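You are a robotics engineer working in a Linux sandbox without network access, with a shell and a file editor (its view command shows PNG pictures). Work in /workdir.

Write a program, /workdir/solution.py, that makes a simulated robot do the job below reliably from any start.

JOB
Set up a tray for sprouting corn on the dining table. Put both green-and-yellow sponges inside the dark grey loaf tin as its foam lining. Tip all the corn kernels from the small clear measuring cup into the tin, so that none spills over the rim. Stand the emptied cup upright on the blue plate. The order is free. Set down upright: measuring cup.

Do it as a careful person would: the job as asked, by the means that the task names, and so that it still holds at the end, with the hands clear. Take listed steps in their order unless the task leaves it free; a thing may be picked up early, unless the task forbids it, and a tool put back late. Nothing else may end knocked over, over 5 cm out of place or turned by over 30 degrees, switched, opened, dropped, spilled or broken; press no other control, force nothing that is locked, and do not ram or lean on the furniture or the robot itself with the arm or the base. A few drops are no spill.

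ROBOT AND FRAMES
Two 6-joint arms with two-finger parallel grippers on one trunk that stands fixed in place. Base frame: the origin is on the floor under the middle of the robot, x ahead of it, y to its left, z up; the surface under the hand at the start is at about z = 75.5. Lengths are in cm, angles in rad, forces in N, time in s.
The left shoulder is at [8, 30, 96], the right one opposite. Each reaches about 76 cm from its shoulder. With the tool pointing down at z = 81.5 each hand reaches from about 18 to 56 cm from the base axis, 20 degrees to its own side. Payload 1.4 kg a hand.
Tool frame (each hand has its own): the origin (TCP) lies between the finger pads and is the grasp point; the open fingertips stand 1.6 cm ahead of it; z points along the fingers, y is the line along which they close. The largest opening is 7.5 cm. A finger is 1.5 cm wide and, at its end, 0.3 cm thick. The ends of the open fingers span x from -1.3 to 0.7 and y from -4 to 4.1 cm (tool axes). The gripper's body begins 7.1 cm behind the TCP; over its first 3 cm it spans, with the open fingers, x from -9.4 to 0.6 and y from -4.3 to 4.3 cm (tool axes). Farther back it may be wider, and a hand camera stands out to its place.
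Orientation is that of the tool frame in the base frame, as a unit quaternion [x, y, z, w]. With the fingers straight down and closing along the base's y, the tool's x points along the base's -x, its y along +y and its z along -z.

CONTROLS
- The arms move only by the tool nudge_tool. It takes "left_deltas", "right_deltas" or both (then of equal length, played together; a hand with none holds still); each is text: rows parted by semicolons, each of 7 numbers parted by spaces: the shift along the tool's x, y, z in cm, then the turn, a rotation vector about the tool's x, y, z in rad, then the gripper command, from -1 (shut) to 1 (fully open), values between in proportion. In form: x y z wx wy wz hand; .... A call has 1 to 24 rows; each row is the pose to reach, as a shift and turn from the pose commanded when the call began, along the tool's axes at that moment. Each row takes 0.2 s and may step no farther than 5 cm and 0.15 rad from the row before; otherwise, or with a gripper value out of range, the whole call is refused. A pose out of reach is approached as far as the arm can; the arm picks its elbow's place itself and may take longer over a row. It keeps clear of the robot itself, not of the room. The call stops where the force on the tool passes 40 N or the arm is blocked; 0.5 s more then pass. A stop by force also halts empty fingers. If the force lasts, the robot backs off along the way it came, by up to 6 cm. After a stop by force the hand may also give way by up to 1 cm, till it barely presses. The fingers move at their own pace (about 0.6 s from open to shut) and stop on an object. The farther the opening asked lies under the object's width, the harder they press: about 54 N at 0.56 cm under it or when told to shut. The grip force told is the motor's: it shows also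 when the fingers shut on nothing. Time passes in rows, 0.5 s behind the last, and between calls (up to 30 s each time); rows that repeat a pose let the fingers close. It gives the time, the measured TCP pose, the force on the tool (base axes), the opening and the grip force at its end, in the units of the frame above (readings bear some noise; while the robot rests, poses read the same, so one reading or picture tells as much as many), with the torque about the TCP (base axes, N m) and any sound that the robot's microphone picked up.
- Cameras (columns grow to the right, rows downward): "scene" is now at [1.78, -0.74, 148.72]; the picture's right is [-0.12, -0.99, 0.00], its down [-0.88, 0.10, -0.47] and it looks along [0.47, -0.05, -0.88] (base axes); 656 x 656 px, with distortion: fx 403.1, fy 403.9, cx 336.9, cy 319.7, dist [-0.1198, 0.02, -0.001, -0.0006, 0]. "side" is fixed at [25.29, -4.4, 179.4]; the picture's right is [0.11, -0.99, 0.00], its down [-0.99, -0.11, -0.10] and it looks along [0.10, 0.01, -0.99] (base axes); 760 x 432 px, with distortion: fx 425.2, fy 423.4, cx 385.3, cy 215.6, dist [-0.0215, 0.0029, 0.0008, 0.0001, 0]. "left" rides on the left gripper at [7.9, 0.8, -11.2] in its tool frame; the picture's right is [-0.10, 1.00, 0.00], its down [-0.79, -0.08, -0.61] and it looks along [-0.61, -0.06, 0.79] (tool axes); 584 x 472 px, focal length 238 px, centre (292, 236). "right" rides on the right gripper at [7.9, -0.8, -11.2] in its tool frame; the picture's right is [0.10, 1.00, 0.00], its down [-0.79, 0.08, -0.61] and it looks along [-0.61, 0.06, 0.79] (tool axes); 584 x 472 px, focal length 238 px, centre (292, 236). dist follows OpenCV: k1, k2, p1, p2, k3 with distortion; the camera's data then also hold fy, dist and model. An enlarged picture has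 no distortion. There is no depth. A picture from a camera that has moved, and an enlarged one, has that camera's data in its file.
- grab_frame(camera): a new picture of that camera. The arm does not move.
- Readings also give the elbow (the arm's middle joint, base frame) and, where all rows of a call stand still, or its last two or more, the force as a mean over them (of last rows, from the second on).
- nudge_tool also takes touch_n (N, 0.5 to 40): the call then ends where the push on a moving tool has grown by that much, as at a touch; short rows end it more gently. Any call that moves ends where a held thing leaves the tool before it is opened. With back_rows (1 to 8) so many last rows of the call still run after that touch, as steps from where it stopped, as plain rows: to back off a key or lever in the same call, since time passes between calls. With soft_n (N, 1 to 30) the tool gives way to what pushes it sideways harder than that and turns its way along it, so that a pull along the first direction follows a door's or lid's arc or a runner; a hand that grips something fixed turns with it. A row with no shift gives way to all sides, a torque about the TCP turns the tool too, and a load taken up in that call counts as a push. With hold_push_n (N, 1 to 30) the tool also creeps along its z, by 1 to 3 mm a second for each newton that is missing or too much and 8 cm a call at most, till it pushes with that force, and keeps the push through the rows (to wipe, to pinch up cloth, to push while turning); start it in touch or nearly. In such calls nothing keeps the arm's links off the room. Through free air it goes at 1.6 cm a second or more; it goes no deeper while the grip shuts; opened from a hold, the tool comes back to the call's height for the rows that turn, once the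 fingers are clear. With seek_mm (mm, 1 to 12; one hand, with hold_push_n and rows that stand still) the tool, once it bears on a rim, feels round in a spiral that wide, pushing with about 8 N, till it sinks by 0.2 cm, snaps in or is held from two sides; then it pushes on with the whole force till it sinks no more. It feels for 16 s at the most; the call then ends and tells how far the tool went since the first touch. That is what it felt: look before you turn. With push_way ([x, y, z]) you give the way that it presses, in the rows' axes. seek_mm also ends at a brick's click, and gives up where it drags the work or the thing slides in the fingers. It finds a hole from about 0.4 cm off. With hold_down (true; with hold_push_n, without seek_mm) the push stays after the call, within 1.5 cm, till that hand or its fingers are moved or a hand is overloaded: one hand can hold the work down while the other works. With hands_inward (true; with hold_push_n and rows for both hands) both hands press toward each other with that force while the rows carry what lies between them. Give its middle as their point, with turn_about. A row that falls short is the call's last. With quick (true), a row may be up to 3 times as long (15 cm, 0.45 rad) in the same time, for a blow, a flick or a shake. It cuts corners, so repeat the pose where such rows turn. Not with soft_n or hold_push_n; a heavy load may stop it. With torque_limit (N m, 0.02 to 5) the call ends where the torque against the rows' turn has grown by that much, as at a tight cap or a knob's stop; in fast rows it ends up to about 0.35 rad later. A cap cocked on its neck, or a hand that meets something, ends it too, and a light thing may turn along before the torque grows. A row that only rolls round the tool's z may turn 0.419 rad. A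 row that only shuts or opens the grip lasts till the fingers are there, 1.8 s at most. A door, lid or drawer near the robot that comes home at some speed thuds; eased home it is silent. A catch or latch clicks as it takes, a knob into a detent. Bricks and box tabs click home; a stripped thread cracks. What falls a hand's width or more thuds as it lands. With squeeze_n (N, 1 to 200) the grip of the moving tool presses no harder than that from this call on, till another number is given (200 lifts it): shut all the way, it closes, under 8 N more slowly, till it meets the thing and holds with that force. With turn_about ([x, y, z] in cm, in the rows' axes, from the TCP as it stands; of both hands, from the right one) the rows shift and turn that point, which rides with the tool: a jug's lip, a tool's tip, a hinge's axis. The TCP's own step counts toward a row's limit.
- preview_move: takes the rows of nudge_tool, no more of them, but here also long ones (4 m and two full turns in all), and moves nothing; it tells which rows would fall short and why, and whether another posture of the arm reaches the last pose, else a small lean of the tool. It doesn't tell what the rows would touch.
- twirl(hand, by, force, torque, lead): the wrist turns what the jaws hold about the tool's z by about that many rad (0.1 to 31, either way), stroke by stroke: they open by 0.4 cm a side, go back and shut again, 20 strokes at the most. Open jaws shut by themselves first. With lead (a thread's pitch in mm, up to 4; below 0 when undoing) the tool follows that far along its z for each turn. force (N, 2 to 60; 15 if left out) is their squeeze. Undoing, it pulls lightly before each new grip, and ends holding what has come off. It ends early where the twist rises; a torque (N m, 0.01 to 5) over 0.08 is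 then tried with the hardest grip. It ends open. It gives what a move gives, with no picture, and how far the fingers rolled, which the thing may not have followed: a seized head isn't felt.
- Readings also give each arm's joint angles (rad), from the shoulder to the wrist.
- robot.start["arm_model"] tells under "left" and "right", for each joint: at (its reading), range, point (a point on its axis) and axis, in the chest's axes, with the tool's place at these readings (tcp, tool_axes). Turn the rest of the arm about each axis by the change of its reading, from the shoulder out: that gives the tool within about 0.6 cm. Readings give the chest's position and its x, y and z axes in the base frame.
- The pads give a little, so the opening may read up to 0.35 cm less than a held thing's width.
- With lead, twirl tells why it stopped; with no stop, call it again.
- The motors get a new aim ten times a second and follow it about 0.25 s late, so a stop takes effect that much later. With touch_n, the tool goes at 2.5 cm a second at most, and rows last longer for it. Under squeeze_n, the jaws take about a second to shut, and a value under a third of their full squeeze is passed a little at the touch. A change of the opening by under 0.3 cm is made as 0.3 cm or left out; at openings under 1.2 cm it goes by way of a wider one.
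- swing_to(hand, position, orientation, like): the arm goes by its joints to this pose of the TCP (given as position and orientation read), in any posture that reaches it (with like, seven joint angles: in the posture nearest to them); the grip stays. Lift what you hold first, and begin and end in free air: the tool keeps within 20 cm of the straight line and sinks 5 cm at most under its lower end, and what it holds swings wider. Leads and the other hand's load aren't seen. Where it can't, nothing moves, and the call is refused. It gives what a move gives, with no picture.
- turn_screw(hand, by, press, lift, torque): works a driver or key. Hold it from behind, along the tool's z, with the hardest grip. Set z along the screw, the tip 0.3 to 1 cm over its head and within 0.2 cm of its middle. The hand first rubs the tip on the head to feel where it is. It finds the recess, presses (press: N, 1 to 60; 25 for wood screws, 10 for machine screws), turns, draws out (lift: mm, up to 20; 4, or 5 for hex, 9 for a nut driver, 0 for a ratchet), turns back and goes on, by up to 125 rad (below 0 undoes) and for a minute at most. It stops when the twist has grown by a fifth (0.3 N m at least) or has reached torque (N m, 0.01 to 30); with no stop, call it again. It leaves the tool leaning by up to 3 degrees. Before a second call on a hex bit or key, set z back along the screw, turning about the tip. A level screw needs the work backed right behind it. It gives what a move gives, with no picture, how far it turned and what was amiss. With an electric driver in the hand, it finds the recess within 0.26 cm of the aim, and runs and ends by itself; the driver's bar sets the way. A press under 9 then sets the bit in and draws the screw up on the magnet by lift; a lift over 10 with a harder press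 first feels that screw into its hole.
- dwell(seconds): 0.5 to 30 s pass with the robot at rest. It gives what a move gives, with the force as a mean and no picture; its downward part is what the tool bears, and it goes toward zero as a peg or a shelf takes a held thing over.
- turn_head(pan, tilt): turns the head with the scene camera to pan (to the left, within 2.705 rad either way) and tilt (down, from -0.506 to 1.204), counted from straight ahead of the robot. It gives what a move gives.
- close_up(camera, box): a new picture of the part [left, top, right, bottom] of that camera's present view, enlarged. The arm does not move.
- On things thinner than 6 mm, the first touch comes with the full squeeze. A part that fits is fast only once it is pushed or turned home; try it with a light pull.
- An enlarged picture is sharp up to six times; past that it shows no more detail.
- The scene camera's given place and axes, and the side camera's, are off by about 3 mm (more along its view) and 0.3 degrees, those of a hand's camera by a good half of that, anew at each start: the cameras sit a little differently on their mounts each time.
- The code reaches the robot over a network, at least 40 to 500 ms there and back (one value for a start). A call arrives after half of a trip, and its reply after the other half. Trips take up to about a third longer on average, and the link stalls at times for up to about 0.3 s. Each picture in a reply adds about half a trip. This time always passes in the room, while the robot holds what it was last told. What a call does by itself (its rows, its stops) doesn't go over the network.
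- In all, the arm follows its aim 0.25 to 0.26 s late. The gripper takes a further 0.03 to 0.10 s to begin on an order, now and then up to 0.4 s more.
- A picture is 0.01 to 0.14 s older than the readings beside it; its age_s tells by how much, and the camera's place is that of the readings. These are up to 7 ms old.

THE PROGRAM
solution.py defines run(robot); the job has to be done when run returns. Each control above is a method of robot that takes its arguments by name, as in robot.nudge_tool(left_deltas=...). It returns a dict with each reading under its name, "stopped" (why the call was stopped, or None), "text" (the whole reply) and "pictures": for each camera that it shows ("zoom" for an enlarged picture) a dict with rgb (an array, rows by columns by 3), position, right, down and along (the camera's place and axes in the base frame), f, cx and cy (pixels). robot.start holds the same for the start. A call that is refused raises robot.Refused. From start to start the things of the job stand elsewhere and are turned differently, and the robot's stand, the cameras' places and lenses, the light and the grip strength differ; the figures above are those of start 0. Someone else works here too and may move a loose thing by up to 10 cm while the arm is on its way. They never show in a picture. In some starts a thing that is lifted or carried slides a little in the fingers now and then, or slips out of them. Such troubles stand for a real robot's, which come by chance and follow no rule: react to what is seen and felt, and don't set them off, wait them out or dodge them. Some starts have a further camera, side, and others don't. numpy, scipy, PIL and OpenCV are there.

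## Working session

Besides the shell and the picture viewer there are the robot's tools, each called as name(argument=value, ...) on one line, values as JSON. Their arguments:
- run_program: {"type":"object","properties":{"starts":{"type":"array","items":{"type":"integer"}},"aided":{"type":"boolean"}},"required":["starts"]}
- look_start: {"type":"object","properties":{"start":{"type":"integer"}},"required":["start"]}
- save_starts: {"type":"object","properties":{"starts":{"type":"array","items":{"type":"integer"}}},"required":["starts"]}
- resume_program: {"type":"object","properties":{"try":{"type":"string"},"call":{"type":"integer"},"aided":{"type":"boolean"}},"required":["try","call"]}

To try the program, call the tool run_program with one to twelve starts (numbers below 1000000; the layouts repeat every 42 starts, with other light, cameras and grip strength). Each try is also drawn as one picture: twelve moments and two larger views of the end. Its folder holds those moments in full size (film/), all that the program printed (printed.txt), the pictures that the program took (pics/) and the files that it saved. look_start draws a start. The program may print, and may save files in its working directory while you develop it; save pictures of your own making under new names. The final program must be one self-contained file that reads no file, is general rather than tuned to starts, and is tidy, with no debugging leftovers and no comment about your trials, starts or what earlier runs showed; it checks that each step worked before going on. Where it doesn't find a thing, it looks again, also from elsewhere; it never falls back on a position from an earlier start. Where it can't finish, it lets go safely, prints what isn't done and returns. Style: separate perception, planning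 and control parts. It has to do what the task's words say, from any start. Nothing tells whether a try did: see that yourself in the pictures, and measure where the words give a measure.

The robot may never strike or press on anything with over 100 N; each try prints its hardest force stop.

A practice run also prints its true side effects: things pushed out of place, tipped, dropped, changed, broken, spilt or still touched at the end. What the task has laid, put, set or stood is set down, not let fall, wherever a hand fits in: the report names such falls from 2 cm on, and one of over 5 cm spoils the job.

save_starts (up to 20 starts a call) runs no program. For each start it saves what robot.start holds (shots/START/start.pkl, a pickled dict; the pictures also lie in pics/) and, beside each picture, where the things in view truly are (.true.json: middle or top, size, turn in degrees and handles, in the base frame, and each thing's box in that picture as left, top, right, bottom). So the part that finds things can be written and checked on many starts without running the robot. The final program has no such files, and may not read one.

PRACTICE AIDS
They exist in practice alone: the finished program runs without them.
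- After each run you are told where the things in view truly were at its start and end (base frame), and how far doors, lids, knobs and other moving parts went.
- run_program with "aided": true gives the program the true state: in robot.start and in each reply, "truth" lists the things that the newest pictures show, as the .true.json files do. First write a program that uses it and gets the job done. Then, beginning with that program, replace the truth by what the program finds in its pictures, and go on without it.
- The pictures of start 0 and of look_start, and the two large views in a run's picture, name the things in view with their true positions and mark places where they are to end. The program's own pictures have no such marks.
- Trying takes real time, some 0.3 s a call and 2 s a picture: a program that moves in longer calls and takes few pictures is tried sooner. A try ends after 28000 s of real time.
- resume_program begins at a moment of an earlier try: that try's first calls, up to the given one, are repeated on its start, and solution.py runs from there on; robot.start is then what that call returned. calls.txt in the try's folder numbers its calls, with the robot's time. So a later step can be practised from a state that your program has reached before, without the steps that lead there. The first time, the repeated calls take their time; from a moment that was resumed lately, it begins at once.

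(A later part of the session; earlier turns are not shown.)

```bash
cd /workdir/dev; cat s0_head.py; cat s2_see.py
```

```text
"""Line the loaf tin with both sponges, tip the corn into it and stand the cup on the plate.

Parts: geometry (things, arm, clearances), perception (pictures to poses),
planning (poses to hand paths), control (hand paths to robot calls) and the job itself.
Lengths are in cm, angles in rad, all in the base frame unless a name says otherwise.
"""
import heapq
import itertools
from contextlib import suppress
from dataclasses import dataclass, field, replace

import cv2
import numpy as np
from scipy import ndimage
from scipy.spatial.transform import Rotation, Slerp

# ======================================================================================
# Perception
# ======================================================================================

def rounded_outline(half, radius, z):
    """Points round a level rectangle with rounded corners."""
    points = []
    for k, corner in enumerate(((1, 1), (-1, 1), (-1, -1), (1, -1))):
        centre = np.r_[np.multiply(corner, np.subtract(half[:2], radius)), z]
        points.append(centre + radius * heading((k + np.linspace(0, 1, 5)) * np.pi / 2))
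    sides = [np.linspace(arc[-1], after[0], 12)[1:-1] for arc, after in zip(points, points[1:] + points[:1])]
    return np.concatenate(points + sides)


def circle(radius, z):
    return radius * heading(np.arange(40) * np.pi / 20) + z * UP


def solid(*outlines):
    return np.concatenate(outlines)


def block(xs, ys, zs):
    return np.stack(grid(xs, ys, zs), -1).astype(float)


def grown(mask, cells):
    """A mask grown by so many cells, or shrunk where that is below zero."""
    disc = cv2.getStructuringElement(cv2.MORPH_ELLIPSE, (2 * abs(cells) + 1,) * 2)
    return (cv2.dilate if cells > 0 else cv2.erode)(mask.astype(np.uint8), disc).astype(bool)


def patches(mask, least):
    """The connected parts of a mask that have at least so many cells."""
    labels, count = ndimage.label(mask)
    return [labels == k for k in range(1, count + 1) if (labels == k).sum() >= least]


def filled(mask):
    """The convex hull of a mask."""
    hull = np.zeros(mask.shape, np.uint8)
    if mask.any():
        cv2.fillConvexPoly(hull, cv2.convexHull(np.argwhere(mask)[:, ::-1].astype(np.int32)), 1)
    return hull.astype(bool)


SPONGE_PAD = solid(rounded_outline(SPONGE - 0.05, 0.8, 1.1), rounded_outline(SPONGE - 0.15, 0.8, SPONGE[2]))
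SPONGE_FOAM = solid(rounded_outline(SPONGE - 0.05, 0.8, 1.1), rounded_outline(SPONGE, 0.8, 0.9),
                    rounded_outline(SPONGE, 0.8, -1.3), rounded_outline(SPONGE - 0.25, 0.8, -SPONGE[2]))
SPONGE_BODY = solid(SPONGE_PAD, SPONGE_FOAM)
TIN_OPENING = rounded_outline(TIN_MOUTH, 1.3, TIN_HEIGHT)
TIN_EDGE = rounded_outline(TIN_RIM - 0.05, 2.0, TIN_HEIGHT - 0.45)
TIN_BODY = solid(rounded_outline(TIN_RIM - 0.1, 2.0, TIN_HEIGHT - 0.1), TIN_EDGE, rounded_outline(TIN_BED + 0.1, 1.4, 0.1))
CUP_BODY = solid(circle(CUP_MOUTH - 0.1, CUP_HEIGHT), circle(CUP_FOOT, 0.0))
PLATE_BODY = solid(circle(PLATE_RADIUS, PLATE_HEIGHT - 0.1), circle(PLATE_RADIUS - 0.1, PLATE_HEIGHT - 0.4),
                   circle(PLATE_WELL + 0.7, 0.0))

# A thing's look: convex solids in its own frame, each with the colour cue that steps up at its outline.
SPONGE_LOOKS = [((SPONGE_PAD, "green"), (SPONGE_BODY, "foam")),
                ((SPONGE_FOAM * [1, 1, -1], "yellow"), (SPONGE_BODY * [1, 1, -1], "foam"))]
TIN_LOOK = ((TIN_BODY, "grey"),)
NEAR_TIN_LOOK = TIN_LOOK + ((TIN_OPENING, "any"), (TIN_EDGE, "any"))
CUP_LOOK = ((CUP_BODY, "grey"),)
NEAR_CUP_LOOK = ((CUP_BODY, "any"),)
HELD_CUP_LOOK = NEAR_CUP_LOOK + ((circle(CUP_MOUTH - 0.1, CUP_HEIGHT), "any"), (circle(CUP_FOOT - 0.15, 0.3), "any"))
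PLATE_LOOK = ((PLATE_BODY, "cool"),)

# How a sponge may rest, and how much better than the flat stance each has to fit.
SPONGE_TILTS = [(np.eye(3), 0.0), (rot(X, np.pi / 2), 0.04), (rot(Y, np.pi / 2), 0.04),
                (rot(Y, deg(25)), 0.1), (rot(Y, deg(50)), 0.1), (rot(X, deg(35)), 0.1)]

SCATTER = np.random.default_rng(0).normal(size=(2000, 6)) * [1.3, 1.3, 0.8, 0.5, 0.5, 1.0]
PLAN = np.stack(np.meshgrid(np.arange(10.0, 111.0), np.arange(-85.0, 86.0), [TABLE], indexing="ij"), -1)[:, :, 0]


class View:
    """A picture without lens distortion and colour cast, with its camera's place and its colour cues."""

    def __init__(self, picture, gains=(1.0, 1.0, 1.0)):
        self.frame = Pose(np.asarray(picture["position"], float),
                          np.stack([picture["right"], picture["down"], picture["along"]], 1).astype(float))
        self.focal = np.array([picture["f"], picture.get("fy") or picture["f"]], float)
        self.centre = np.array([picture["cx"], picture["cy"]], float) - 0.5
        rgb = np.asarray(picture["rgb"], np.uint8)
        if picture.get("dist") is not None:
            lens = np.array([[self.focal[0], 0, self.centre[0]], [0, self.focal[1], self.centre[1]], [0, 0, 1]])
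            rgb = cv2.undistort(rgb, lens, np.asarray(picture["dist"], float))
        self.rgb = (cv2.GaussianBlur(rgb.astype(np.float32), (0, 0), 0.8) + 3.0) * np.float32(gains)
        self.shape = rgb.shape[:2]
        self.hidden = np.zeros(self.shape, bool)
        r, g, b = np.moveaxis(np.log(self.rgb), -1, 0)
        self.light, self.red, self.blue, self.foam = (r + g + b) / 3, r - g, b - r, 2 * g - r - b
        green, foam = np.clip((g - np.maximum(r, b) + 0.05) / 0.3, 0, 1), np.clip((self.foam - 0.05) / 0.45, 0, 1)
        self.cues = {"green": green, "foam": foam, "yellow": np.minimum(foam, 1.0 - green),
                     "cool": self.blue / 0.6,
                     "grey": -np.abs(self.blue - 0.1) / 0.5,
                     "any": np.stack([self.light / 0.6, self.blue / 0.5, self.foam / 0.5], -1)}

    def gains_for(self, grey_points):
        """Colour gains that make the given points grey."""
        colours = self.sample(self.rgb, grey_points[self.sees(grey_points)])
        return 1.0 / np.median(colours / colours.mean(-1, keepdims=True), 0) if len(colours) else np.ones(3)

    def hide_gripper(self, tool, opening):
        """Mark the pixels of a hand camera that its own hand covers."""
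        parts = [block([-9.4, 0.7], [-4.8, 4.8], [-8.6, -5.8]), block([-4.4, -1.4], [-3.0, 3.0], [-12.0, -8.0])]
        for side in (-1, 1):
            parts.append(solid(block([-1.0, 0.6], side * (opening / 2 + np.array([0.0, 0.3])), [1.7]),
                               block([-9.4, 0.6], side * (opening / 2 + np.array([0.2, 2.7])), [-7.0, -4.5])))
        self.hidden |= grown(np.logical_or.reduce([self.silhouette(tool.outer(part)) for part in parts]), 3)

    def hide_load(self, tool, points):
        if points is not None:
            self.hidden |= grown(self.silhouette(tool.outer(points)), 8)

    def hide_spheres(self, centres, radii):
        mask = np.zeros(self.shape, np.uint8)
        for pixel, depth, radius in zip(self.project(centres), self.depth(centres), radii):
            if depth > 2 * radius:
                cv2.circle(mask, tuple(int(u) for u in pixel), int(radius * self.focal[0] / depth), 1, -1)
        self.hidden |= mask.astype(bool)

    def project(self, points):
        local = self.frame.inner(points)
        return local[..., :2] / np.maximum(local[..., 2:], 0.5) * self.focal + self.centre

    def depth(self, points):
        return self.frame.inner(points)[..., 2]

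    def sees(self, points):
        pixels = self.project(points)
        return ((pixels >= 0) & (pixels <= np.array(self.shape[::-1]) - 1)).all(-1) & (self.depth(points) > 1.0)

    @staticmethod
    def at_pixels(image, pixels, outside=np.nan):
        flat = pixels.reshape(-1, 2).astype(np.float32)
        padded = np.resize(flat, (len(flat) // 512 + 1, 512, 2))
        values = cv2.remap(image.astype(np.float32, copy=False), padded, None, cv2.INTER_LINEAR,
                           borderMode=cv2.BORDER_CONSTANT, borderValue=(outside,) * 3)
        return values.reshape((-1,) + image.shape[2:])[:len(flat)].reshape(pixels.shape[:-1] + image.shape[2:])

    def sample(self, image, points):
        return self.at_pixels(image, self.project(points), 0.0)

    def lifted(self, pose, height):
        """A pose moved toward the camera, so that it lies higher but shows in the same place."""
        ray = self.frame.at - pose.at
        return pose.moved(height * ray / ray[2])

    def from_above(self, mask, height):
        """The cells of the table's plan whose point at this height lies in a mask."""
        return self.sample(mask & ~self.hidden, PLAN + height * UP) > 0.5

    def silhouette(self, points):
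        mask = np.zeros(self.shape, np.uint8)
        points = points[self.depth(points) > 0.5]
        if len(points):
            cv2.fillConvexPoly(mask, cv2.convexHull((self.project(points) * 8).astype(np.int32)), 1, shift=3)
        return mask.astype(bool)

    def outline(self, pose, model, count=80):
        """Points of a convex model along its outline in the picture, and their outward pixel normals."""
        model = model[self.depth(pose.outer(model)) > 1.0]
        if len(model) < 3:
            return np.zeros((0, 3)), np.zeros((0, 2))
        pixels = self.project(pose.outer(model))
        ring = cv2.convexHull(pixels.astype(np.float32), returnPoints=False)[:, 0]
        ring = np.r_[ring, ring[0]]
        run = np.r_[0, np.cumsum(np.linalg.norm(np.diff(model[ring], axis=0), axis=1))]
        stops = (np.arange(count) + 0.5) / count * run[-1]
        points = np.stack([np.interp(stops, run, values) for values in model[ring].T], -1)
        edges = np.diff(pixels[ring], axis=0)[np.searchsorted(run, stops) - 1]
        return points, unit(edges[:, ::-1] * [1, -1])


@dataclass
class Fit:
    pose: Pose
    support: float = 0.0      # the share of the outline in sight that the picture bears out
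    in_sight: float = 0.0     # the share of the outline that is in sight

    @property
    def quality(self):
        return self.support * np.sqrt(self.in_sight)


class Fitter:
    """Fits a thing's outlines to a view. Its six values are a shift and a turn about the origin of `frame`."""

    def __init__(self, view, look, hidden=False):
        self.view = view
        shown = np.where(view.hidden | hidden, np.nan, 1.0).astype(np.float32)[..., None]
        self.parts = [(model, shown * np.atleast_3d(view.cues[cue])) for model, cue in look]

    def step(self, cue, pixels, offsets):
        """How much a cue rises from outside to inside; of several channels, how much they change."""
        change = self.view.at_pixels(cue, pixels - offsets) - self.view.at_pixels(cue, pixels + offsets)
        return change[..., 0] if change.shape[-1] == 1 else np.tanh(1.3 * np.linalg.norm(change, axis=-1))

    def contrast(self, poses, around, width):
        """How well each pose's outlines, taken as they are at the pose `around`, part inside from outside."""
        total = np.zeros(len(poses))
        for model, cue in self.parts:
            points, normals = self.view.outline(around, model, 40)
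            offsets = normals * (width * self.view.focal[0] / self.view.depth(around.outer(points)))[:, None]
            steps = self.step(cue, self.view.project(poses.outer(points)), offsets)
            total += np.nan_to_num(np.clip(steps, -0.5, 1.0), nan=0.3).sum(-1)
        return total / (40 * len(self.parts))

    def edges(self, pose, reach):
        """Outline points in sight, their normals, the edge pixels found within `reach` cm, and the edges' strength."""
        found = []
        for model, cue in self.parts:
            points, normals = self.view.outline(pose, model)
            pixels = self.view.project(pose.outer(points))
            spans = np.maximum(reach * self.view.focal[0] / self.view.depth(pose.outer(points)), 2.5)
            shares = np.linspace(-1, 1, 25)
            probes = pixels[:, None] + (spans[:, None] * shares)[..., None] * normals[:, None]
            steps = sum(self.step(cue, probes, offset * normals[:, None]) for offset in (1.0, 2.5)) / 2
            best = (np.nan_to_num(steps) * (1 - 0.3 * shares ** 2)).argmax(1)
            rows = np.flatnonzero(np.isfinite(steps[:, 8:17]).all(1))
            found.append((points[rows], normals[rows], probes[rows, best[rows]], np.nan_to_num(steps[rows, best[rows]])))
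        return [np.concatenate(values) for values in zip(*found)]

    def refine(self, place, values):
        """From the given values on, draw the outlines onto the edges near them. `place` turns values into poses."""
        for reach in (0.7, 0.45, 0.3, 0.3):
            points, normals, pixels, strength = self.edges(place(values), reach)
            if len(points) < 6:
                return Fit(place(values)), values
            noise = np.hypot(1.0, 0.07 * self.view.focal[0] / self.view.depth(place(values).outer(points)))
            for _ in range(3):
                poses = place(values + 0.01 * np.r_[np.zeros((1, 6)), np.eye(6)])
                misses = ((self.view.project(poses.outer(points)) - pixels) * normals).sum(-1) / noise
                slopes = (misses[1:] - misses[0]) / 0.01
                weights = 0.15 * np.clip(strength / 0.4, 0, 1) ** 2 / (1 + (misses[0] * 0.2 / reach) ** 2) ** 2
                values = values - np.linalg.solve((slopes * weights) @ slopes.T + np.eye(6), slopes @ (weights * misses[0]) + values)
        support = ((strength > 0.2) & (np.abs(misses[0]) < 1.5)).mean()
        return Fit(place(values), support, len(points) / (80 * len(self.parts))), values

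    def fit(self, guess, spread, frame=None, starts=1):
        """The best pose near a guess; `spread` tells how far each of the six values is likely to be off."""
        frame = Pose(guess.at) if frame is None else frame

        def place(values):
            change = values * spread
            return frame @ Pose(change[..., :3], Rotation.from_rotvec(change[..., 3:]).as_matrix()) @ frame.inv() @ guess

        def scores(tried, around, width):
            return self.contrast(place(tried), place(around), width) - 0.008 * (tried ** 2).sum(1)

        scatter = SCATTER * (np.asarray(spread) > 0)
        coarse, fits = scores(scatter, np.zeros(6), 0.7), []
        for _ in range(starts):
            values = scatter[coarse.argmax()]
            coarse[np.linalg.norm(scatter - values, axis=1) < 1.3] = -np.inf
            nearby = values + 0.3 * scatter[:500]
            fits.append(self.refine(place, nearby[scores(nearby, values, 0.3).argmax()]))
        fits.append(self.refine(place, np.zeros(6)))
        return max(fits, key=lambda item: item[0].support * item[0].in_sight ** 0.25 - 0.01 * item[1] @ item[1])[0]

    def search(self, cells, stances):
        """Fits to each patch of plan cells, best first. `stances` are the thing's poses over a cell."""
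        fits = []
        for patch in patches(cells, 4):
            spots = PLAN[patch]
            scores = np.array([self.contrast(stance.moved(spots), stance.moved(spots.mean(0)), 0.9) for stance in stances])
            k, spot = np.unravel_index(scores.argmax(), scores.shape)
< truncated lines 285-331 >
...ound[-1][0] > 0.85 - toll or not cells.any():
            break
        stances = turned(np.arange(24 if toll else 12) * np.pi / 12, height, tilt)
        stances = [s for s in stances if s.moved(PLAN[cells].mean(0)).inner(view.frame.at)[2] > -5.0]
        for fitter in fitters:
            for fit in fitter.search(cells, stances):
                inside = world.tin is not None and world.in_tin(fit.pose)
                if inside or leaning:
                    fit = fitter.fit(view.lifted(fit.pose, TIN_FLOOR * inside), [0.5, 0.5, 0.3, 0.12, 0.12, 0.1])
                if inside or not leaning or not lies_flat(fit.pose) and world.sponge_gap(fit.pose) < 1.5:
                    found.append((fit.quality - toll, fit.pose))
        found.sort(key=lambda item: item[0])
    return found[-1][1]


def with_sponges(world, view, region):
    """The world with the sponges that it lacks and that show over a region of the plan."""
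    hidden = np.zeros(view.shape, bool) if world.tin is None else tin_walls(view, world.tin)
    while len(world.sponges) < 2:
        for sponge in world.sponges:
            hidden |= grown(view.silhouette(sponge.outer(SPONGE_BODY)), 1)
        sponge = find_sponge(view, world, region, hidden)
        if sponge is None or any(np.linalg.norm(sponge.at - other.at) < 3.0 for other in world.sponges):
            break
        world = replace(world, sponges=world.sponges + (sponge,))
    return world


def cup_candidates(view, tin, plate):
    """Poses of things that look like the upright cup, on the table or on the plate, best first."""
    hidden = np.zeros(view.shape, bool) if tin is None else view.silhouette(tin.outer(TIN_BODY))
    cells = view.from_above((view.cues["grey"] > -1.2) & (view.foam < 0.45) & ~grown(hidden, 2), CUP_HEIGHT / 2)
    fits = Fitter(view, CUP_LOOK).search(grown(grown(cells, -1), 1), turned([0.0]))
    cups = [fit.pose for fit in fits if fit.quality > 0.55]
    return [view.lifted(cup, PLATE_FLOOR) if plate is not None and World(plate=plate).on_plate(cup) else cup for cup in cups]


def corn_area(view, cup):
    """How many square cm of corn show in the cup on the blue plate."""
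    inside = view.silhouette(cup.outer(solid(circle(CUP_FOOT, 0.2), circle(CUP_FOOT, 2.5))))
    return (inside & (view.blue < -0.15)).sum() * (view.depth(cup.at) / view.focal[0]) ** 2


def find_top(view, things):
    """The plan cells of the table's top: all that lies between the things and the smooth wood round them."""
    slope = np.hypot(*np.gradient(cv2.GaussianBlur(view.light, (0, 0), 1.2)))
    rough, light = view.sample(cv2.blur(slope, (5, 5)), PLAN), view.sample(view.light, PLAN)
    near = grown(things, 8) & ~grown(things, 3)
    wood = view.from_above(view.blue < -0.5, 0.0) & (np.abs(light - np.median(light[near])) < 0.5)
    wood &= rough < 2.5 * np.quantile(rough[near], 0.3)
    parts = [patch for patch in patches(grown(wood, -1), 30) if (patch & near).any() or patch.sum() > 250]
    return filled(np.logical_or.reduce([things] + [grown(patch, 2) for patch in parts]))


def find_clutter(view, known, top):
    """How high other things stand on each plan cell: a pale wooden stand, and what is narrow and not brown."""
    plain = np.median(view.sample(view.light, PLAN[top]))
    wood = (view.light > plain + 0.7) & (view.foam > 0.0) & (view.blue < -0.3) & (view.red < 0.4) & ~known
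    heights = np.zeros(top.shape)
    stands = patches(grown(grown(view.from_above(wood, STAND_HEIGHT) & grown(top, -3), -3), 3), 200)
    if stands:
        centre, radius = cv2.minEnclosingCircle(PLAN[max(stands, key=np.sum)][:, :2].astype(np.float32))
        heights[np.linalg.norm(PLAN[..., :2] - centre, axis=-1) < radius] = STAND_HEIGHT
    cloth = grown(grown((view.red > 0.6) & (view.light > plain + 0.6), -1), 6)
    unknown = known | cloth | view.hidden | ~view.silhouette(PLAN[grown(top, -3) & ~grown(top, -5)])
    width = int(9.0 * view.focal[0] / np.median(view.depth(PLAN[top])))
    odd = cv2.morphologyEx(np.where(unknown, 2.0, view.blue), cv2.MORPH_TOPHAT, np.ones((width, width))) > 0.25
    odd &= (view.blue > -0.75) & (view.foam < 0.08)
    if heights.any():
        stand = view.silhouette(PLAN[grown(heights > 0, -1)] + STAND_HEIGHT * UP)
        odd |= stand & ((view.light < plain + 0.5) | (view.blue > np.median(view.blue[stand]) + 0.25))
    odd = np.logical_or.reduce([odd & ~unknown] + [filled(patch) for patch in patches(grown(grown(odd & ~unknown, -1), 3), 80)])
    levels = heights[..., None] + np.arange(0.5, 10.0)
    tall = np.cumprod(view.sample(odd, PLAN[:, :, None] + levels[..., None] * UP) > 0.5, -1).sum(-1)
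    return np.minimum(heights + np.where(tall > 3, tall, 0), 10.0)


def map_table(view, world):
    """The world with its fields of the table's top and of the clutter on it."""
    bodies = [(world.tin, TIN_BODY), (world.plate, PLATE_BODY), (world.cup, CUP_BODY)] + [(s, SPONGE_BODY) for s in world.sponges]
    known = grown(np.logical_or.reduce([view.silhouette(pose.outer(body)) for pose, body in bodies if pose is not None]), 3)
    top = find_top(view, world.things_distance(PLAN + UP) < 1.0)
    solids = find_clutter(view, known, top)[..., None] > np.arange(20.0)
    solids[0, 0, 0] = True
    return replace(world, top=Field(ndimage.distance_transform_edt(top), PLAN[0, 0, :2]),
                   clutter=Field(ndimage.distance_transform_edt(~solids) - 0.3, PLAN[0, 0]))


@dataclass
class Sighting:
    """A thing as a hand camera shows it. The hand is not quite where it is read, so the thing seems shifted and tilted."""
    known: Pose
    seen: Pose
    tool: Pose
    leeway: float = 4.0       # the largest shift that is put down to the camera's error

    @property
    def tilt(self):
        return Rotation.from_rotvec(np.cross(UP, self.seen.axes @ self.known.axes.T @ UP)).as_matrix()

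    @property
    def upright(self):
        """The thing's pose without the seeming tilt."""
        return Pose(self.tool.at + (self.seen.at - self.tool.at) @ self.tilt, self.tilt.T @ self.seen.axes)

    @property
    def moved(self):
        turn = Rotation.from_matrix(self.upright.axes @ self.known.axes.T).magnitude()
        return max(np.linalg.norm((self.upright.at - self.known.at)[:2]), turn / deg(4.5)) > self.leeway

    def seen_from(self, tool):
        """How the thing is to seem once the hand has gone on to another pose."""
        return Pose(tool.at + self.tilt @ (self.upright.at - tool.at), self.seen.axes)

    def corrected(self, tools):
        """The readings at which the hand truly has the poses that were planned for the known thing."""
        goals = self.upright @ self.known.inv() @ tools
        return Pose(goals.at, self.tilt @ goals.axes)


class Eyes:
    """Takes the pictures: surveys with the head camera, and looks from close by with the hand cameras."""
    HAND_ERROR = np.array([1.4, 1.4, 0.8, 0.05, 0.05, 0.1])
    ROUND = np.array([1, 1, 1, 1, 1, 0])
    FAR_OFF = np.array([1.3, 1.3, 2.0, 3.0, 3.0, 1.0])    # how much larger the error is in some postures
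    PINCHED = np.array([0.0, 0.0, 0.45])      # how much farther along the fingers a pinched sponge seems to be
    SPONGE_SLIP = np.array([0.7, 0.0, 0.5, 0.0, 0.1, 0.0])
    CUP_SLIP = np.array([0.6, 0.15, 0.6, 0.03, 0.1, 0.03])

    def __init__(self, robot, arms):
        self.robot, self.arms = robot, arms
        self.head = robot.start["head pan, tilt"]
        greys = {"scene": block(np.arange(4, 14), np.arange(-18, 19, 2), [BOARD[0][2] + BOARD[1][2]])}
        greys.update({arm.side: arm.tool.outer(block([0.5], np.arange(-2, 2.1, 0.25), np.arange(-8.4, -6.7, 0.2))) for arm in arms})
        self.gains = {camera: View(self.grab(camera)).gains_for(points) for camera, points in greys.items()}

    def grab(self, camera):
        return self.robot.grab_frame(camera=camera)["pictures"][camera]

    def head_view(self, picture=None):
        view = View(picture or self.grab("scene"), self.gains["scene"])
        view.hidden |= view.silhouette(block(*np.stack([BOARD[0] - BOARD[1], BOARD[0] + BOARD[1]], -1)))
        for arm in self.arms:
            view.hide_spheres(*arm.chain.body(arm.q, arm.opening))
        return view

    def close_view(self, view, point, size=210):
        corner = np.clip(view.project(point) - size / 2, 0, np.array(view.shape[::-1]) - size).astype(int)
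        reply = self.robot.close_up(camera="scene", box=[*corner.tolist(), *(corner + size).tolist()])
        return self.head_view(reply["pictures"]["zoom"])

    def hand_view(self, arm):
        view = View(self.grab(arm.side), self.gains[arm.side])
        view.hide_gripper(arm.tool, arm.opening)
        return view

    # ---- from afar ----

    def add_missing(self, world, view):
        """The world with the things that it lacks and a head view shows."""
        tin, plate, cup, corn = world.tin or find_tin(view), world.plate or find_plate(view), world.cup, world.corn
        for candidate in cup_candidates(view, tin, plate)[:3] if cup is None else ():
            close = self.close_view(view, candidate.at + CUP_HEIGHT / 2 * UP)
            fit = Fitter(close, NEAR_CUP_LOOK).fit(candidate, [0.3, 0.3, 0, 0, 0, 0])
            if fit.quality > (0.5 if plate and World(plate=plate).on_plate(fit.pose) else 0.76):
                cup, corn = fit.pose, corn_area(close, fit.pose) > 0.1
                break
        world = replace(world, tin=tin, plate=plate, cup=cup, corn=corn)
        for cells in sorted(patches(foam_cells(view, SPONGE[2]), 25), key=np.sum, reverse=True)[:3]:
            if len(world.sponges) < 2:
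                world = with_sponges(world, self.close_view(view, PLAN[cells].mean(0) + 2.0 * UP, 150), grown(cells, 2))
        return world

    def survey(self, lining):
        """All things on the table. Where some are not found, the head looks from other angles too.

        `lining` are the poses in the tin's frame of sponges that lie under the corn.
        """
        view = self.head_view()
        tin = find_tin(view)
        world = self.add_missing(World(tin, sponges=tuple(tin @ sponge for sponge in lining if tin)), view)
        pan, tilt = self.head
        if world.missing():
            for turn, nod in ((0.4, -0.3), (-0.4, -0.3)):
                if world.missing():
                    self.robot.turn_head(pan=pan + turn, tilt=tilt + nod)
                    world = self.add_missing(world, self.head_view())
            self.robot.turn_head(pan=pan, tilt=tilt)
        return map_table(view, world) if world.tin is not None else world

    def sponges_round(self, arm, world):
        """The world with the sponges in a hand camera's sight, placed by their position relative to the tin."""
        view = self.hand_view(arm)
        fit = Fitter(view, TIN_LOOK).fit(world.tin, self.HAND_ERROR, Pose(arm.tool.at))
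        if fit.support < 0.5:
            return world
        view.frame = world.tin @ fit.pose.inv() @ view.frame
        return with_sponges(world, view, world.top(PLAN) > 0)

    # ---- from close by ----

    def sight(self, arm, looks, known, last, spread, load=None):
        """A sighting of a thing near where it is known or was last seen to be, past the points of a load; or None."""
        view = self.hand_view(arm)
        view.hide_load(arm.tool, load)

        def search(guess, doubt, starts):
            fits = [Fitter(view, look).fit(guess, doubt, Pose(arm.tool.at), starts) for look in looks]
            return max(fits, key=lambda fit: fit.quality)

        fit = search(known, spread, 5) if last is None else search(last.seen_from(arm.tool), 0.45 * spread, 5)
        if fit.support < 0.75:
            wide = search(search(known, self.FAR_OFF * spread, 12).pose, spread, 5)
            fit = wide if wide.quality > fit.quality + 0.1 else fit
        return Sighting(known, fit.pose, arm.tool) if fit.support > 0.55 and fit.quality > 0.3 else None

    def sponge(self, arm, known, last=None):
        facing = [1, 1, np.sign(known.inner(arm.tool.outer(HAND_CAMERA[None])[0])[2])]
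        looks = [[(model * facing, cue) for model, cue in look] for look in SPONGE_LOOKS]
        return self.sight(arm, looks, known, last, self.HAND_ERROR)

    def cup(self, arm, known, last=None):
        return self.sight(arm, [NEAR_CUP_LOOK], known, last, self.HAND_ERROR * self.ROUND)

    def whereabouts(self, arm, load, look, known, turns):
        """Where the head camera shows a large thing that may have been moved and turned, or None if the arm hides it."""
        view = self.head_view()
        view.hide_load(arm.tool, load)
        fitter, nearby = Fitter(view, look), np.linalg.norm(PLAN - known.at, axis=-1) < 12.0
        fits = [fitter.fit(known, [0.4, 0.4, 0, 0, 0, 0.03])] + fitter.search(nearby, turned(known.yaw + turns))
        fit = best_fit([fit for fit in fits if fit.support > 0.75], 0.4)
        return fit and fit.pose

    def under_load(self, arm, load, look, known, place, last, spread):
        """A sighting of a thing that the head camera shows at `place`: by the hand camera, unless it has been moved."""
        afar = place and Sighting(known, place, arm.tool, leeway=1.5)
        if afar and afar.moved:
            return afar
        near = self.sight(arm, [look], known, last, spread, load)
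        return near if near and not (afar and near.moved) else last or afar

    def tin(self, arm, load, known, last=None):
        place = self.whereabouts(arm, load, TIN_LOOK, known, deg(np.arange(-24, 25, 6)))
        return self.under_load(arm, load, NEAR_TIN_LOOK, known, place, last, self.HAND_ERROR)

    def plate(self, arm, load, known, last=None):
        place = self.whereabouts(arm, load, PLATE_LOOK, known, np.zeros(1))
        place = place and Pose(place.at, known.axes)
        return self.under_load(arm, load, PLATE_LOOK, known, place, last, self.HAND_ERROR * self.ROUND)

    def held_sponge(self, arm, held):
        """The pose in the hand of a held sponge, or None. Only the strip between the fingers keeps its shape."""
        view, guess = self.hand_view(arm), arm.tool @ held.moved(self.PINCHED)
        aside = ~view.silhouette(guess.outer(block([-7, 8], [-1.3, 1.3], [-4, 3])))
        fit = best_fit([Fitter(view, look, aside).fit(guess, self.SPONGE_SLIP, arm.tool, 3) for look in SPONGE_LOOKS], 0.2)
        return fit and (arm.tool.inv() @ fit.pose).moved(-self.PINCHED)

    def sponge_in_hand(self, arm, held):
        view = self.hand_view(arm)
        return view.cues["foam"][view.silhouette((arm.tool @ held).outer(SPONGE_BODY)) & ~view.hidden].mean() > 0.7

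    def held_cup(self, arm, held):
        """The pose in the hand of the held cup: the given one, unless another fits the picture clearly better."""
        fitter = Fitter(self.hand_view(arm), HELD_CUP_LOOK)
        kept, slid = (fitter.fit(arm.tool @ held, share * self.CUP_SLIP, arm.tool, 8) for share in (0.25, 1.0))
        return arm.tool.inv() @ slid.pose if slid.support > max(kept.support + 0.25, 0.76) else held
```

```bash
cd /workdir/dev; ls /workdir/runs | tail -30; cat pr.sh st.sh mv.sh; cat d_aid.py
```

```text
030_start131
030_start86
030_start92
031_start131
032_start57
032_start58
032_start59
032_start61
032_start62
032_start63
032_start64
032_start65
032_start69
032_start70
032_start71
032_start72
033_start70
034_start70
035_start73
035_start74
035_start75
035_start76
035_start77
035_start78
035_start79
035_start80
035_start81
035_start83
035_start85
035_start88
#!/bin/bash
d=$(ls -d /workdir/runs/$1* | awk '{print length, $0}' | sort -n | head -1 | cut -d' ' -f2)
f=$d/log.txt; [ -f $f ] || f=$d/printed.txt
cat $f | grep -v '^$' | sed "s/'//g; s/measuring beaker/cup/; s/loaf tin/tin/; s/side plate/plate/; s/sponge,/sp/g; s/  */ /g; s/\[ /[/g; s/ \]/]/g; s/ up\[0. 0. 1.\]//g" | cut -c1-${2:-230}
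#!/bin/bash
# steps and survey truths of a run
./pr.sh $1 400 | grep "^== \(slide\|take_sp\|lay\|look\|topple\)\|scene survey\|Setback\|-> survey" | python3 -c "
import sys,re
for l in sys.stdin:
    l=l.rstrip()
    if 'scene survey' in l: print(' true', re.match(r' shot (\d+)',l).group(1), ' '.join(re.findall(r'\(sp (\[.*?\], [\d.]+, -?\d+)\)',l)))
    elif '-> survey' in l: print(' seen', ' '.join(l.split('| sp')[1:]))
    else: print(l.replace('_sponge','')[:170])
" | head -${2:-40}
#!/bin/bash
# lines round the first change of the tin's true place
./pr.sh $1 400 | python3 -c "
import sys,re
L=[l.rstrip() for l in sys.stdin]; p=None
for i,l in enumerate(L):
    m=re.search(r'\(${2:-tin}, \[(.*?)\]',l)
    if m:
        c=[float(x) for x in m.group(1).split(',')]
        if p and abs(c[0]-p[0])+abs(c[1]-p[1])>0.5:
            print('-----',p,c)
            for x in L[max(i-${3:-6},0):i+${4:-4}]:
                if 'zoom' not in x and ' fits' not in x: print(x[:150] if not x.startswith(' shot') else x[:30])
        p=c
"


import pickle, traceback, sys, time as _time
np.set_printoptions(precision=2, suppress=True, linewidth=200)
LOG = []
def t_things(r):
    t = r.get('truth') or []
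    return t if isinstance(t, list) else t['things']
def t_yaw(t):
    c = np.array(t['corners'])[:, :2]
    e = sorted([c[(i+1) % 4]-c[i] for i in range(4)], key=lambda v: -np.linalg.norm(v))
    return np.arctan2(e[0][1], e[0][0])
def t_brief(th):
    return [(t['name'], t['centre'], t.get('tilt', t.get('top_z')), round(np.degrees(t_yaw(t))) if 'corners' in t else t.get('yaw')) for t in th if t['name'] in ('sponge', 'loaf tin', 'measuring beaker', 'side plate')]
def pk(p): return None if p is None else (p.at, p.axes)
def show(p):
    if p is None: return 'None'
    if isinstance(p, Sighting): return f'seen {show(p.seen)} upright {p.upright.at} shift {p.upright.at - p.known.at} moved {p.moved}'
    if isinstance(p, Pose): return f'{p.at} yaw{np.degrees(p.yaw):.0f} up{p.axes[:, 2]}'
    if isinstance(p, World): return f'tin {show(p.tin)} | plate {show(p.plate)} | cup {show(p.cup)} corn {p.corn} | ' + ' | '.join('sp ' + show(s) for s in p.sponges)
    if isinstance(p, tuple): return '(' + ', '.join(show(x) for x in p) + ')'
    if isinstance(p, Slide): return f'Slide above={p.from_above} from {p.tools.at[2]} to {p.tools.at[-1]} end {show(p.end)}'
    return str(p)[:60]
TAG = ['start', {}]
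STORY = []
OUT = open('log.txt', 'w')
_print0 = print
def print(*a, **k):
    if a and isinstance(a[0], str) and a[0].startswith('Setback'): traceback.print_exc(limit=-3, file=OUT)
    if a and isinstance(a[0], str) and a[0].startswith(('Setback', 'Not done', '== ')): STORY.append(a[0].replace('== ', '').replace('_sponge', '').replace('Setback:', '!!'))
    _print0(*a, file=OUT)
class Spy:
    def __init__(self, robot): self.r = robot; self.arms = []; self.eyes = None
    def __getattr__(self, name):
        f = getattr(self.r, name)
        if name in ('grab_frame', 'close_up'):
            def g(**k):
                r = f(**k)
                cam, pic = next(iter(r['pictures'].items())) if len(r['pictures']) == 1 else (('zoom', r['pictures']['zoom']) if name == 'close_up' else (k['camera'], r['pictures'][k['camera']]))
                pic = dict(pic); pic['jpg'] = cv2.imencode('.png', pic.pop('rgb'))[1].tobytes()
                LOG.append(dict(tag=TAG[0], args=TAG[1], cam=cam, pic=pic, truth=t_things(r), gains=getattr(self.eyes, 'gains', None),
                                arms={a.side: dict(tool=pk(a.tool), q=a.q, opening=a.opening) for a in self.arms}))
                print('  shot', len(LOG)-1, cam, TAG[0], t_brief(t_things(r)) if cam != 'zoom' else '')
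                return r
            return g
        return f
def wrap_method(cls, name, tag=False):
    f0 = getattr(cls, name)
    def f(self, *a, **k):
        if tag: TAG[:] = [name, [pk(x) if isinstance(x, Pose) else (pk(x.known), pk(x.seen), pk(x.tool)) if isinstance(x, Sighting) else x if isinstance(x, np.ndarray) else None for x in a]]
        t0 = _time.process_time()
        if not tag: print(f'== {name}', show(tuple(x for x in a if isinstance(x, (Pose, Slide)))))
        r = f0(self, *a, **k)
        if tag: print(f'   -> {name} ({_time.process_time()-t0:.1f}s)', show(r))
        return r
    setattr(cls, name, f)
for _n in ('survey', 'sponges_round', 'sponge', 'cup', 'tin', 'plate', 'held_sponge', 'held_cup', 'sponge_in_hand'): wrap_method(Eyes, _n, True)
for _n in ('look_round_tin', 'let_go', 'put_down', 'topple_sponge', 'release_sponge', 'slide_sponge', 'take_sponge', 'lay_sponge', 'take_cup', 'pour', 'stand_cup'): wrap_method(Job, _n)
_best_fit0 = best_fit
def best_fit(fits, least):
    fits = list(fits)
    if fits and TAG[0] != 'survey': print('     fits', [(round(float(f.support), 2), round(float(f.in_sight), 2)) for f in fits][:4])
    return _best_fit0(fits, least)
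_play0 = Arm._play
def _play(self, poses, **o):
    try: return _play0(self, poses, **o)
    finally:
        d = difference(self.tool, self.aim)
        print(f' t{self.now:.1f} {self.side} n{len(poses)} at{self.tool.at} off{d[:3]} {np.degrees(d[3:]).round(1)} F{self.force} w{self.opening} gf{self.gf} room{self.chain.joints(self.aim)[1]:.2f}')
Arm._play = _play
_read0 = Arm.read
def _read(self, r):
    _read0(self, r); self.now = r['time']; self.gf = r[self.side+'_gripper_force']; self.force = np.array(r[self.side+'_ft_force'])
    if r.get('stopped') or 'sound' in r.get('text', '') or 'reach' in r.get('text', ''):
        print('   TEXT', ' / '.join(l for l in r['text'].split('\n') if not l.startswith(('left_', 'right_', 'chest', 'head', 'time', 'truth')))[:300])
Arm.read = _read
_einit0 = Eyes.__init__
def _einit(self, robot, arms):
    robot.arms = arms; robot.eyes = self; _einit0(self, robot, arms)
Eyes.__init__ = _einit
_run0 = run
def run(robot):
    try: _run0(Spy(robot))
    except Exception as e: traceback.print_exc(file=OUT); STORY.append('CRASH ' + repr(e))
    finally:
        pickle.dump(LOG, open('log.pkl', 'wb'))
        OUT.close(); _print0(' '.join(w for i, w in enumerate(STORY) if STORY[max(i-2, 0):i].count(w) == 0 or w == 'slide'))
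```

```bash
cd /workdir/dev; cat s1_geom.py
```

```text
# ======================================================================================
# Geometry
# ======================================================================================

TABLE = 75.5
SPONGE = np.array([4.75, 3.25, 1.6])      # half sizes
TIN_RIM = np.array([12.55, 6.55])         # half sizes: outside of the rim, mouth, floor
TIN_MOUTH = np.array([11.8, 5.8])
TIN_BED = np.array([10.7, 4.8])
TIN_HEIGHT, TIN_FLOOR = 7.0, 0.5
CUP_HEIGHT, CUP_MOUTH, CUP_FOOT = 7.5, 2.6, 2.0
PLATE_RADIUS, PLATE_HEIGHT, PLATE_WELL, PLATE_FLOOR = 9.5, 2.2, 5.0, 0.6
STAND_HEIGHT = 2.8                        # of a serving stand
BOARD = (np.array([4.0, 0.0, 87.8]), np.array([11.5, 41.5, 1.7]))   # the robot's shoulder board
OPENING = 7.5
FINGERTIP = np.array([-0.2, 0.0, 1.6])    # in the tool frame, jaws shut
HAND_CAMERA = np.array([8.1, 0.0, -11.2])

X, Y, Z = 0, 1, 2
UP = np.array([0.0, 0.0, 1.0])
deg = np.radians


def unit(v):
    v = np.asarray(v, float)
    return v / np.maximum(np.linalg.norm(v, axis=-1, keepdims=True), 1e-9)


def wrap(angle, period=2 * np.pi):
    return (angle + period / 2) % period - period / 2


def heading(angle):
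    angle = np.asarray(angle, float)
    return np.stack([np.cos(angle), np.sin(angle), np.zeros_like(angle)], -1)


def rot(axis, angle):
    """Rotation matrices about the X, Y or Z axis."""
    angle = np.asarray(angle, float)
    i, j = (axis + 1) % 3, (axis + 2) % 3
    m = np.zeros(angle.shape + (3, 3))
    m[..., axis, axis] = 1.0
    m[..., i, i] = m[..., j, j] = np.cos(angle)
    m[..., j, i] = np.sin(angle)
    m[..., i, j] = -np.sin(angle)
    return m


def apply(matrix, vector):
    return np.einsum("...ij,...j->...i", matrix, vector)


def inverse(matrix):
    return np.swapaxes(matrix, -1, -2)


def tool_axes(azimuth, pitch, lean=0.0):
    """Tool orientation: down, pitched toward `azimuth` (camera trailing), leant about that way."""
    return rot(Z, azimuth) @ rot(X, lean) @ rot(Y, np.pi - np.asarray(pitch, float))


def grid(*values):
    """All combinations of the given values, as one flat array for each."""
    return [a.ravel() for a in np.meshgrid(*values, indexing="ij")]


def box_distance(local, half):
    d = np.abs(local) - half
    return np.linalg.norm(np.maximum(d, 0), axis=-1) + np.minimum(d.max(-1), 0)


@dataclass
class Pose:
    """A frame, or a stack of frames: origin and axes (as columns)."""
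    at: np.ndarray
    axes: np.ndarray = field(default_factory=lambda: np.eye(3))

    @staticmethod
    def flat(x, y, z, yaw=0.0):
        return Pose(np.stack(np.broadcast_arrays(x, y, z), -1).astype(float), rot(Z, yaw))

    @staticmethod
    def stack(poses, axis=0):
        return Pose(np.stack([p.at for p in poses], axis), np.stack([p.axes for p in poses], axis))

    @staticmethod
    def chain(parts):
        """One stack of the poses in a list of poses and stacks."""
        return Pose(np.concatenate([p.at.reshape(-1, 3) for p in parts]),
                    np.concatenate([p.axes.reshape(-1, 3, 3) for p in parts]))

    @property
    def yaw(self):
        return np.arctan2(self.axes[..., 1, 0], self.axes[..., 0, 0])

    def __getitem__(self, index):
        return Pose(self.at[index], self.axes[index])

    def __len__(self):
        return len(self.at)

    def __bool__(self):
        return True

    def __matmul__(self, other):
        return Pose(self.at + apply(self.axes, other.at), self.axes @ other.axes)

    def inv(self):
        return Pose(-apply(inverse(self.axes), self.at), inverse(self.axes))

    def moved(self, shift):
        at = self.at + shift
        return Pose(at, np.broadcast_to(self.axes, at.shape + (3,)))

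    def outer(self, points):
        """Points (M, 3) of this frame in the outer frame: (..., M, 3)."""
        return self.at[..., None, :] + points @ inverse(self.axes)

    def inner(self, points):
        return (points - self.at) @ self.axes


def alike(pose, other, shift, turn):
    """Whether poses differ by less than a shift and a turn."""
    return (np.linalg.norm(pose.at - other.at, axis=-1) < shift) & ((pose.axes * other.axes).sum((-1, -2)) > 1 + 2 * np.cos(turn))


def levelled(pose, z=None):
    return Pose.flat(pose.at[0], pose.at[1], pose.at[2] if z is None else z, pose.yaw)


def lies_flat(sponge):
    return abs(sponge.axes[2, 2]) > 0.9


def half_height(axes):
    """How high a sponge's middle is above its lowest corner."""
    return np.abs(axes[..., 2, :]) @ SPONGE


def hand_hull(opening):
    """Spheres (x, y, z, radius) in the tool frame that cover fingers, gripper and camera."""
    outline = ([(0.45, z) for z in (1.45, 0.5, -0.5, -1.5, -2.5, -3.5, -4.6, -5.8)]
               + [(-0.9, 1.45), (-2.4, 0.1), (-3.9, -1.3), (-5.4, -2.5), (-7.3, -3.7), (-9.2, -5.9)]
               + [(x, -4.6) for x in (-1.0, -2.6, -4.2, -5.9, -7.6, -9.2)])
    hull = [(x, side * (opening / 2 + 0.15 + 0.37 * min(1.45 - z, 6.1)), z, 0.15)
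            for x, z in outline for side in (-1, 1)]
    hull += [(x, y, -7.0, 1.0) for x in (-0.4, -8.4) for y in (-3.4, -1.7, 0.0, 1.7, 3.4)]
    hull += [(-4.4, y, -7.0, 1.0) for y in (-3.4, 3.4)]
    hull += [(-4.4, 0.0, z, 3.1) for z in (-9.0, -12.5, -16.5)]
    hull += [(x, 0.0, -11.1, 0.9) for x in (0.0, 1.6, 3.2, 4.8, 6.4)] + [(*HAND_CAMERA, 1.9)]
    hull = np.array(hull)
    hull[:, 3] += 0.03 * np.maximum(np.linalg.norm(hull[:, :3], axis=1) - 5.0, 0.0)
    return hull


def sighted_hull():
    """The open hand, and the camera's line of sight to its fingers."""
    line = np.linspace(HAND_CAMERA, np.zeros(3), 20)[3:-4]
    return np.concatenate([hand_hull(OPENING), np.c_[line, np.full(len(line), -0.3)]])


def sponge_hull():
    x, y, z = grid([-1, 0, 1], [-1, 1], [-1, 1])
    return np.c_[np.stack([x, y, z], -1) * (SPONGE - 0.6), np.full(len(x), 0.6)]


def cup_hull():
    """Spheres in the cup's frame, whose origin is the middle of its foot."""
    angle, height = grid(np.arange(8) * np.pi / 4, [0.3, 2.6, 4.9, CUP_HEIGHT - 0.3])
    radius = CUP_FOOT + (CUP_MOUTH - CUP_FOOT) * height / CUP_HEIGHT - 0.3
    return np.c_[heading(angle) * radius[:, None] + height[:, None] * UP, np.full(len(angle), 0.4)]


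def carried(hull, held):
    """The hull of a held thing in the tool frame."""
    return np.c_[held.outer(hull[:, :3]), hull[:, 3]]


class Chain:
    """Closed-form kinematics of one arm: base yaw, three pitch joints, wrist yaw and roll."""
    OFFSET, UPPER, FORE, WRIST = 2.0, 26.4, (-6.0, 24.5), 7.4
    SLACK = 0.35              # kept short of full stretch, where the joints race
    TCP = np.array([4.4, 0.0, 16.63])

    def __init__(self, side, model, chest):
        self.sign = -1.0 if side == "left" else 1.0
        self.root = np.array([model["point"][0][0], model["point"][0][1], 0.0]) + chest
        self.limits = np.array(model["range"], float)

    def joints(self, tool, spare=0.0):
        """Joint angles (elbow up) and the room left: rad to a limit, or a fifth of the cm to full stretch less `spare`."""
        w = tool.at - tool.axes @ self.TCP - self.root
        yaw = np.arctan2(w[..., 1], w[..., 0])
        local = rot(Z, -yaw) @ tool.axes
        pitch = np.arctan2(local[..., 0, 2], local[..., 2, 2]) % (2 * np.pi)
        swing = -np.arcsin(np.clip(local[..., 1, 2], -1, 1))
        roll = np.arctan2(local[..., 1, 0], local[..., 1, 1])
        r = np.hypot(w[..., 0], w[..., 1]) - self.OFFSET - self.WRIST * np.sin(pitch)
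        z = w[..., 2] - self.WRIST * np.cos(pitch)
        fore, crook = np.hypot(*self.FORE), np.arctan2(*self.FORE)
        span = np.hypot(r, z)
        used = np.minimum(span, self.UPPER + fore - self.SLACK)
        bend = np.arccos(np.clip((used ** 2 - self.UPPER ** 2 - fore ** 2) / (2 * self.UPPER * fore), -1, 1))
        shoulder = np.arctan2(r, z) - np.arctan2(fore * np.sin(bend), self.UPPER + fore * np.cos(bend))
        elbow = bend - crook
        q = np.stack([self.sign * yaw, shoulder, 0 * yaw, elbow, wrap(pitch - shoulder - elbow),
                      np.pi / 2 + self.sign * swing, self.sign * roll], -1)
        room = np.delete(np.minimum(q - self.limits[:, 0], self.limits[:, 1] - q), 2, -1).min(-1)
        room = np.minimum(room, 1.3 - np.abs(swing))
        return q, np.minimum(room, (self.UPPER + fore - spare - span) / 5.0)

    def bend(self, q):
        """The angle by which the elbow is short of straight."""
        return q[..., 3] + np.arctan2(*self.FORE)

    def attainable(self, tools):
        """The joint angles that come nearest to the tool poses."""
        return np.clip(self.joints(tools)[0], *(self.limits * 0.99).T)

    def _links(self, q):
        base = rot(Z, self.sign * q[..., 0])
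        pitches = np.cumsum(q[..., [1, 3, 4]], -1)
        upper, fore, wrist = (base @ rot(Y, pitches[..., k]) for k in range(3))
        elbow = self.root + base @ [self.OFFSET, 0, 0] + upper @ [0, 0, self.UPPER]
        return elbow, Pose(elbow + fore @ [self.FORE[0], 0, self.FORE[1]], wrist)

    def tool(self, q):
        q = np.asarray(q, float)
        _, wrist = self._links(q)
        axes = wrist.axes @ rot(X, self.sign * (q[..., 5] - np.pi / 2)) @ rot(Z, self.sign * q[..., 6])
        return Pose(wrist.at + wrist.axes @ [0, 0, self.WRIST] + axes @ self.TCP, axes)

    def arm_hull(self, q):
        """Centres and radii of spheres on the forearm, the wrist and its motor."""
        elbow, wrist = self._links(q)
        motor = wrist.outer(np.array([[0, 0, 0], [-3.5, 0, self.WRIST], [-7.0, 0, self.WRIST]]))
        fore = np.stack([wrist.at + share * (elbow - wrist.at) for share in (0.3, 0.6)], -2)
        return np.concatenate([motor, fore], -2), np.array([4.8, 3.6, 3.8, 4.0, 4.0])

    def body(self, q, opening):
        """Centres and radii of spheres that cover the whole arm, as a camera sees it."""
        elbow, wrist = self._links(q)
        links = np.concatenate([np.linspace(self.root, elbow, 8), np.linspace(elbow, wrist.at, 8), self.arm_hull(q)[0]])
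        hand = hand_hull(opening)
        return np.r_[links, self.tool(q).outer(hand[:, :3])], np.r_[np.full(len(links), 5.0), hand[:, 3] + 1.2]


class Field:
    """Values on a regular grid in the base frame, read at the nearest cell."""

    def __init__(self, values, corner, cell=1.0):
        self.values, self.corner, self.cell = values, np.asarray(corner, float), cell

    def __call__(self, points):
        index = np.rint((points[..., :self.values.ndim] - self.corner) / self.cell).astype(int)
        return self.values[tuple(np.moveaxis(np.clip(index, 0, np.array(self.values.shape) - 1), -1, 0))]


@dataclass
class World:
    """What is on the table. Tin, plate and cup have their origin on the table, a sponge in its middle."""
    tin: Pose = None
    plate: Pose = None
    cup: Pose = None
    sponges: tuple = ()
    corn: bool = True         # whether corn shows in the cup
    clutter: Field = None     # distance to everything else that stands on the table
    top: Field = None         # distance inward from the table's edge

    def missing(self):
        named = {"the tin": self.tin, "the plate": self.plate, "the cup": self.cup}
        return [name for name, pose in named.items() if pose is None] + ["a sponge"] * (2 - len(self.sponges))

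    def without(self, sponge):
        return replace(self, sponges=tuple(s for s in self.sponges if s is not sponge))

    def with_tin(self, tin):
        """The world after the tin has been moved, with what is in it."""
        shift = tin @ self.tin.inv()
        return replace(self, tin=tin, sponges=tuple(shift @ s if self.in_tin(s) else s for s in self.sponges))

    def in_tin(self, sponge):
        middle = self.tin.inner(sponge.at)
        return bool((np.abs(middle[:2]) < TIN_MOUTH).all())

    def on_plate(self, thing):
        return bool(np.linalg.norm((thing.at - self.plate.at)[:2]) < PLATE_WELL)

    def tin_distance(self, points):
        local = self.tin.inner(points)
        height = local[..., 2]
        share = np.clip(height / TIN_HEIGHT, 0, 1)[..., None]
        out = box_distance(local[..., :2], TIN_BED + (TIN_MOUTH - TIN_BED) * share - 0.8) - 0.8
        wall = box_distance(np.stack([out - 0.38, height], -1), [0.38, TIN_HEIGHT])
        return np.where(out < 0, np.minimum(wall, height - TIN_FLOOR), wall)

    def plate_distance(self, points):
        radius = np.linalg.norm(points[..., :2] - self.plate.at[:2], axis=-1)
        top = np.interp(radius, [PLATE_WELL, PLATE_WELL + 1.5, PLATE_RADIUS], [PLATE_FLOOR, 1.7, PLATE_HEIGHT])
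        return box_distance(np.stack([radius, points[..., 2] - TABLE - top + 9], -1), [PLATE_RADIUS, 9])

    def things_distance(self, points):
        """Signed distance of points to the things on the table."""
        found = [np.full(points.shape[:-1], 50.0)]
        if self.tin is not None:
            found.append(self.tin_distance(points))
        if self.plate is not None:
            found.append(self.plate_distance(points))
        if self.cup is not None:
            local = self.cup.inner(points)
            radial = np.stack([np.hypot(local[..., 0], local[..., 1]), local[..., 2] - CUP_HEIGHT / 2], -1)
            found.append(box_distance(radial, [CUP_MOUTH + 0.4, CUP_HEIGHT / 2 + 0.4]))
        found += [box_distance(s.inner(points), SPONGE) for s in self.sponges]
        if self.clutter is not None:
            found.append(self.clutter(points))
        return np.minimum.reduce(found)

    def sponge_gap(self, sponges):
        """Clearance from the things of a further sponge at each of the given poses."""
        hull = sponge_hull()
        return (self.things_distance(sponges.outer(hull[:, :3])) - hull[:, 3]).min(-1)

    def hidden_share(self, sponge, cameras):
        """How much of a sponge the tin hides from cameras at the places (N, 1, 3)."""
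        rays = self.tin.inner(np.linspace(cameras, sponge.outer(sponge_hull()[:, :3]), 12))
        return (box_distance(rays, np.r_[TIN_RIM, TIN_HEIGHT]) < 0).any(0).mean(-1) * (not self.in_tin(sponge))

    def gap(self, centres, radii):
        """Least clearance of each set of spheres (..., M, 3) from table, things and board."""
        gaps = centres[..., 2] - radii - TABLE
        low = gaps < 17.0
        points = centres[low]
        distance = np.minimum(self.things_distance(points), box_distance(points - BOARD[0], BOARD[1]) - 1.0)
        gaps[low] = np.minimum(gaps[low], distance - np.broadcast_to(radii, gaps.shape)[low])
        return gaps.min(-1)
```

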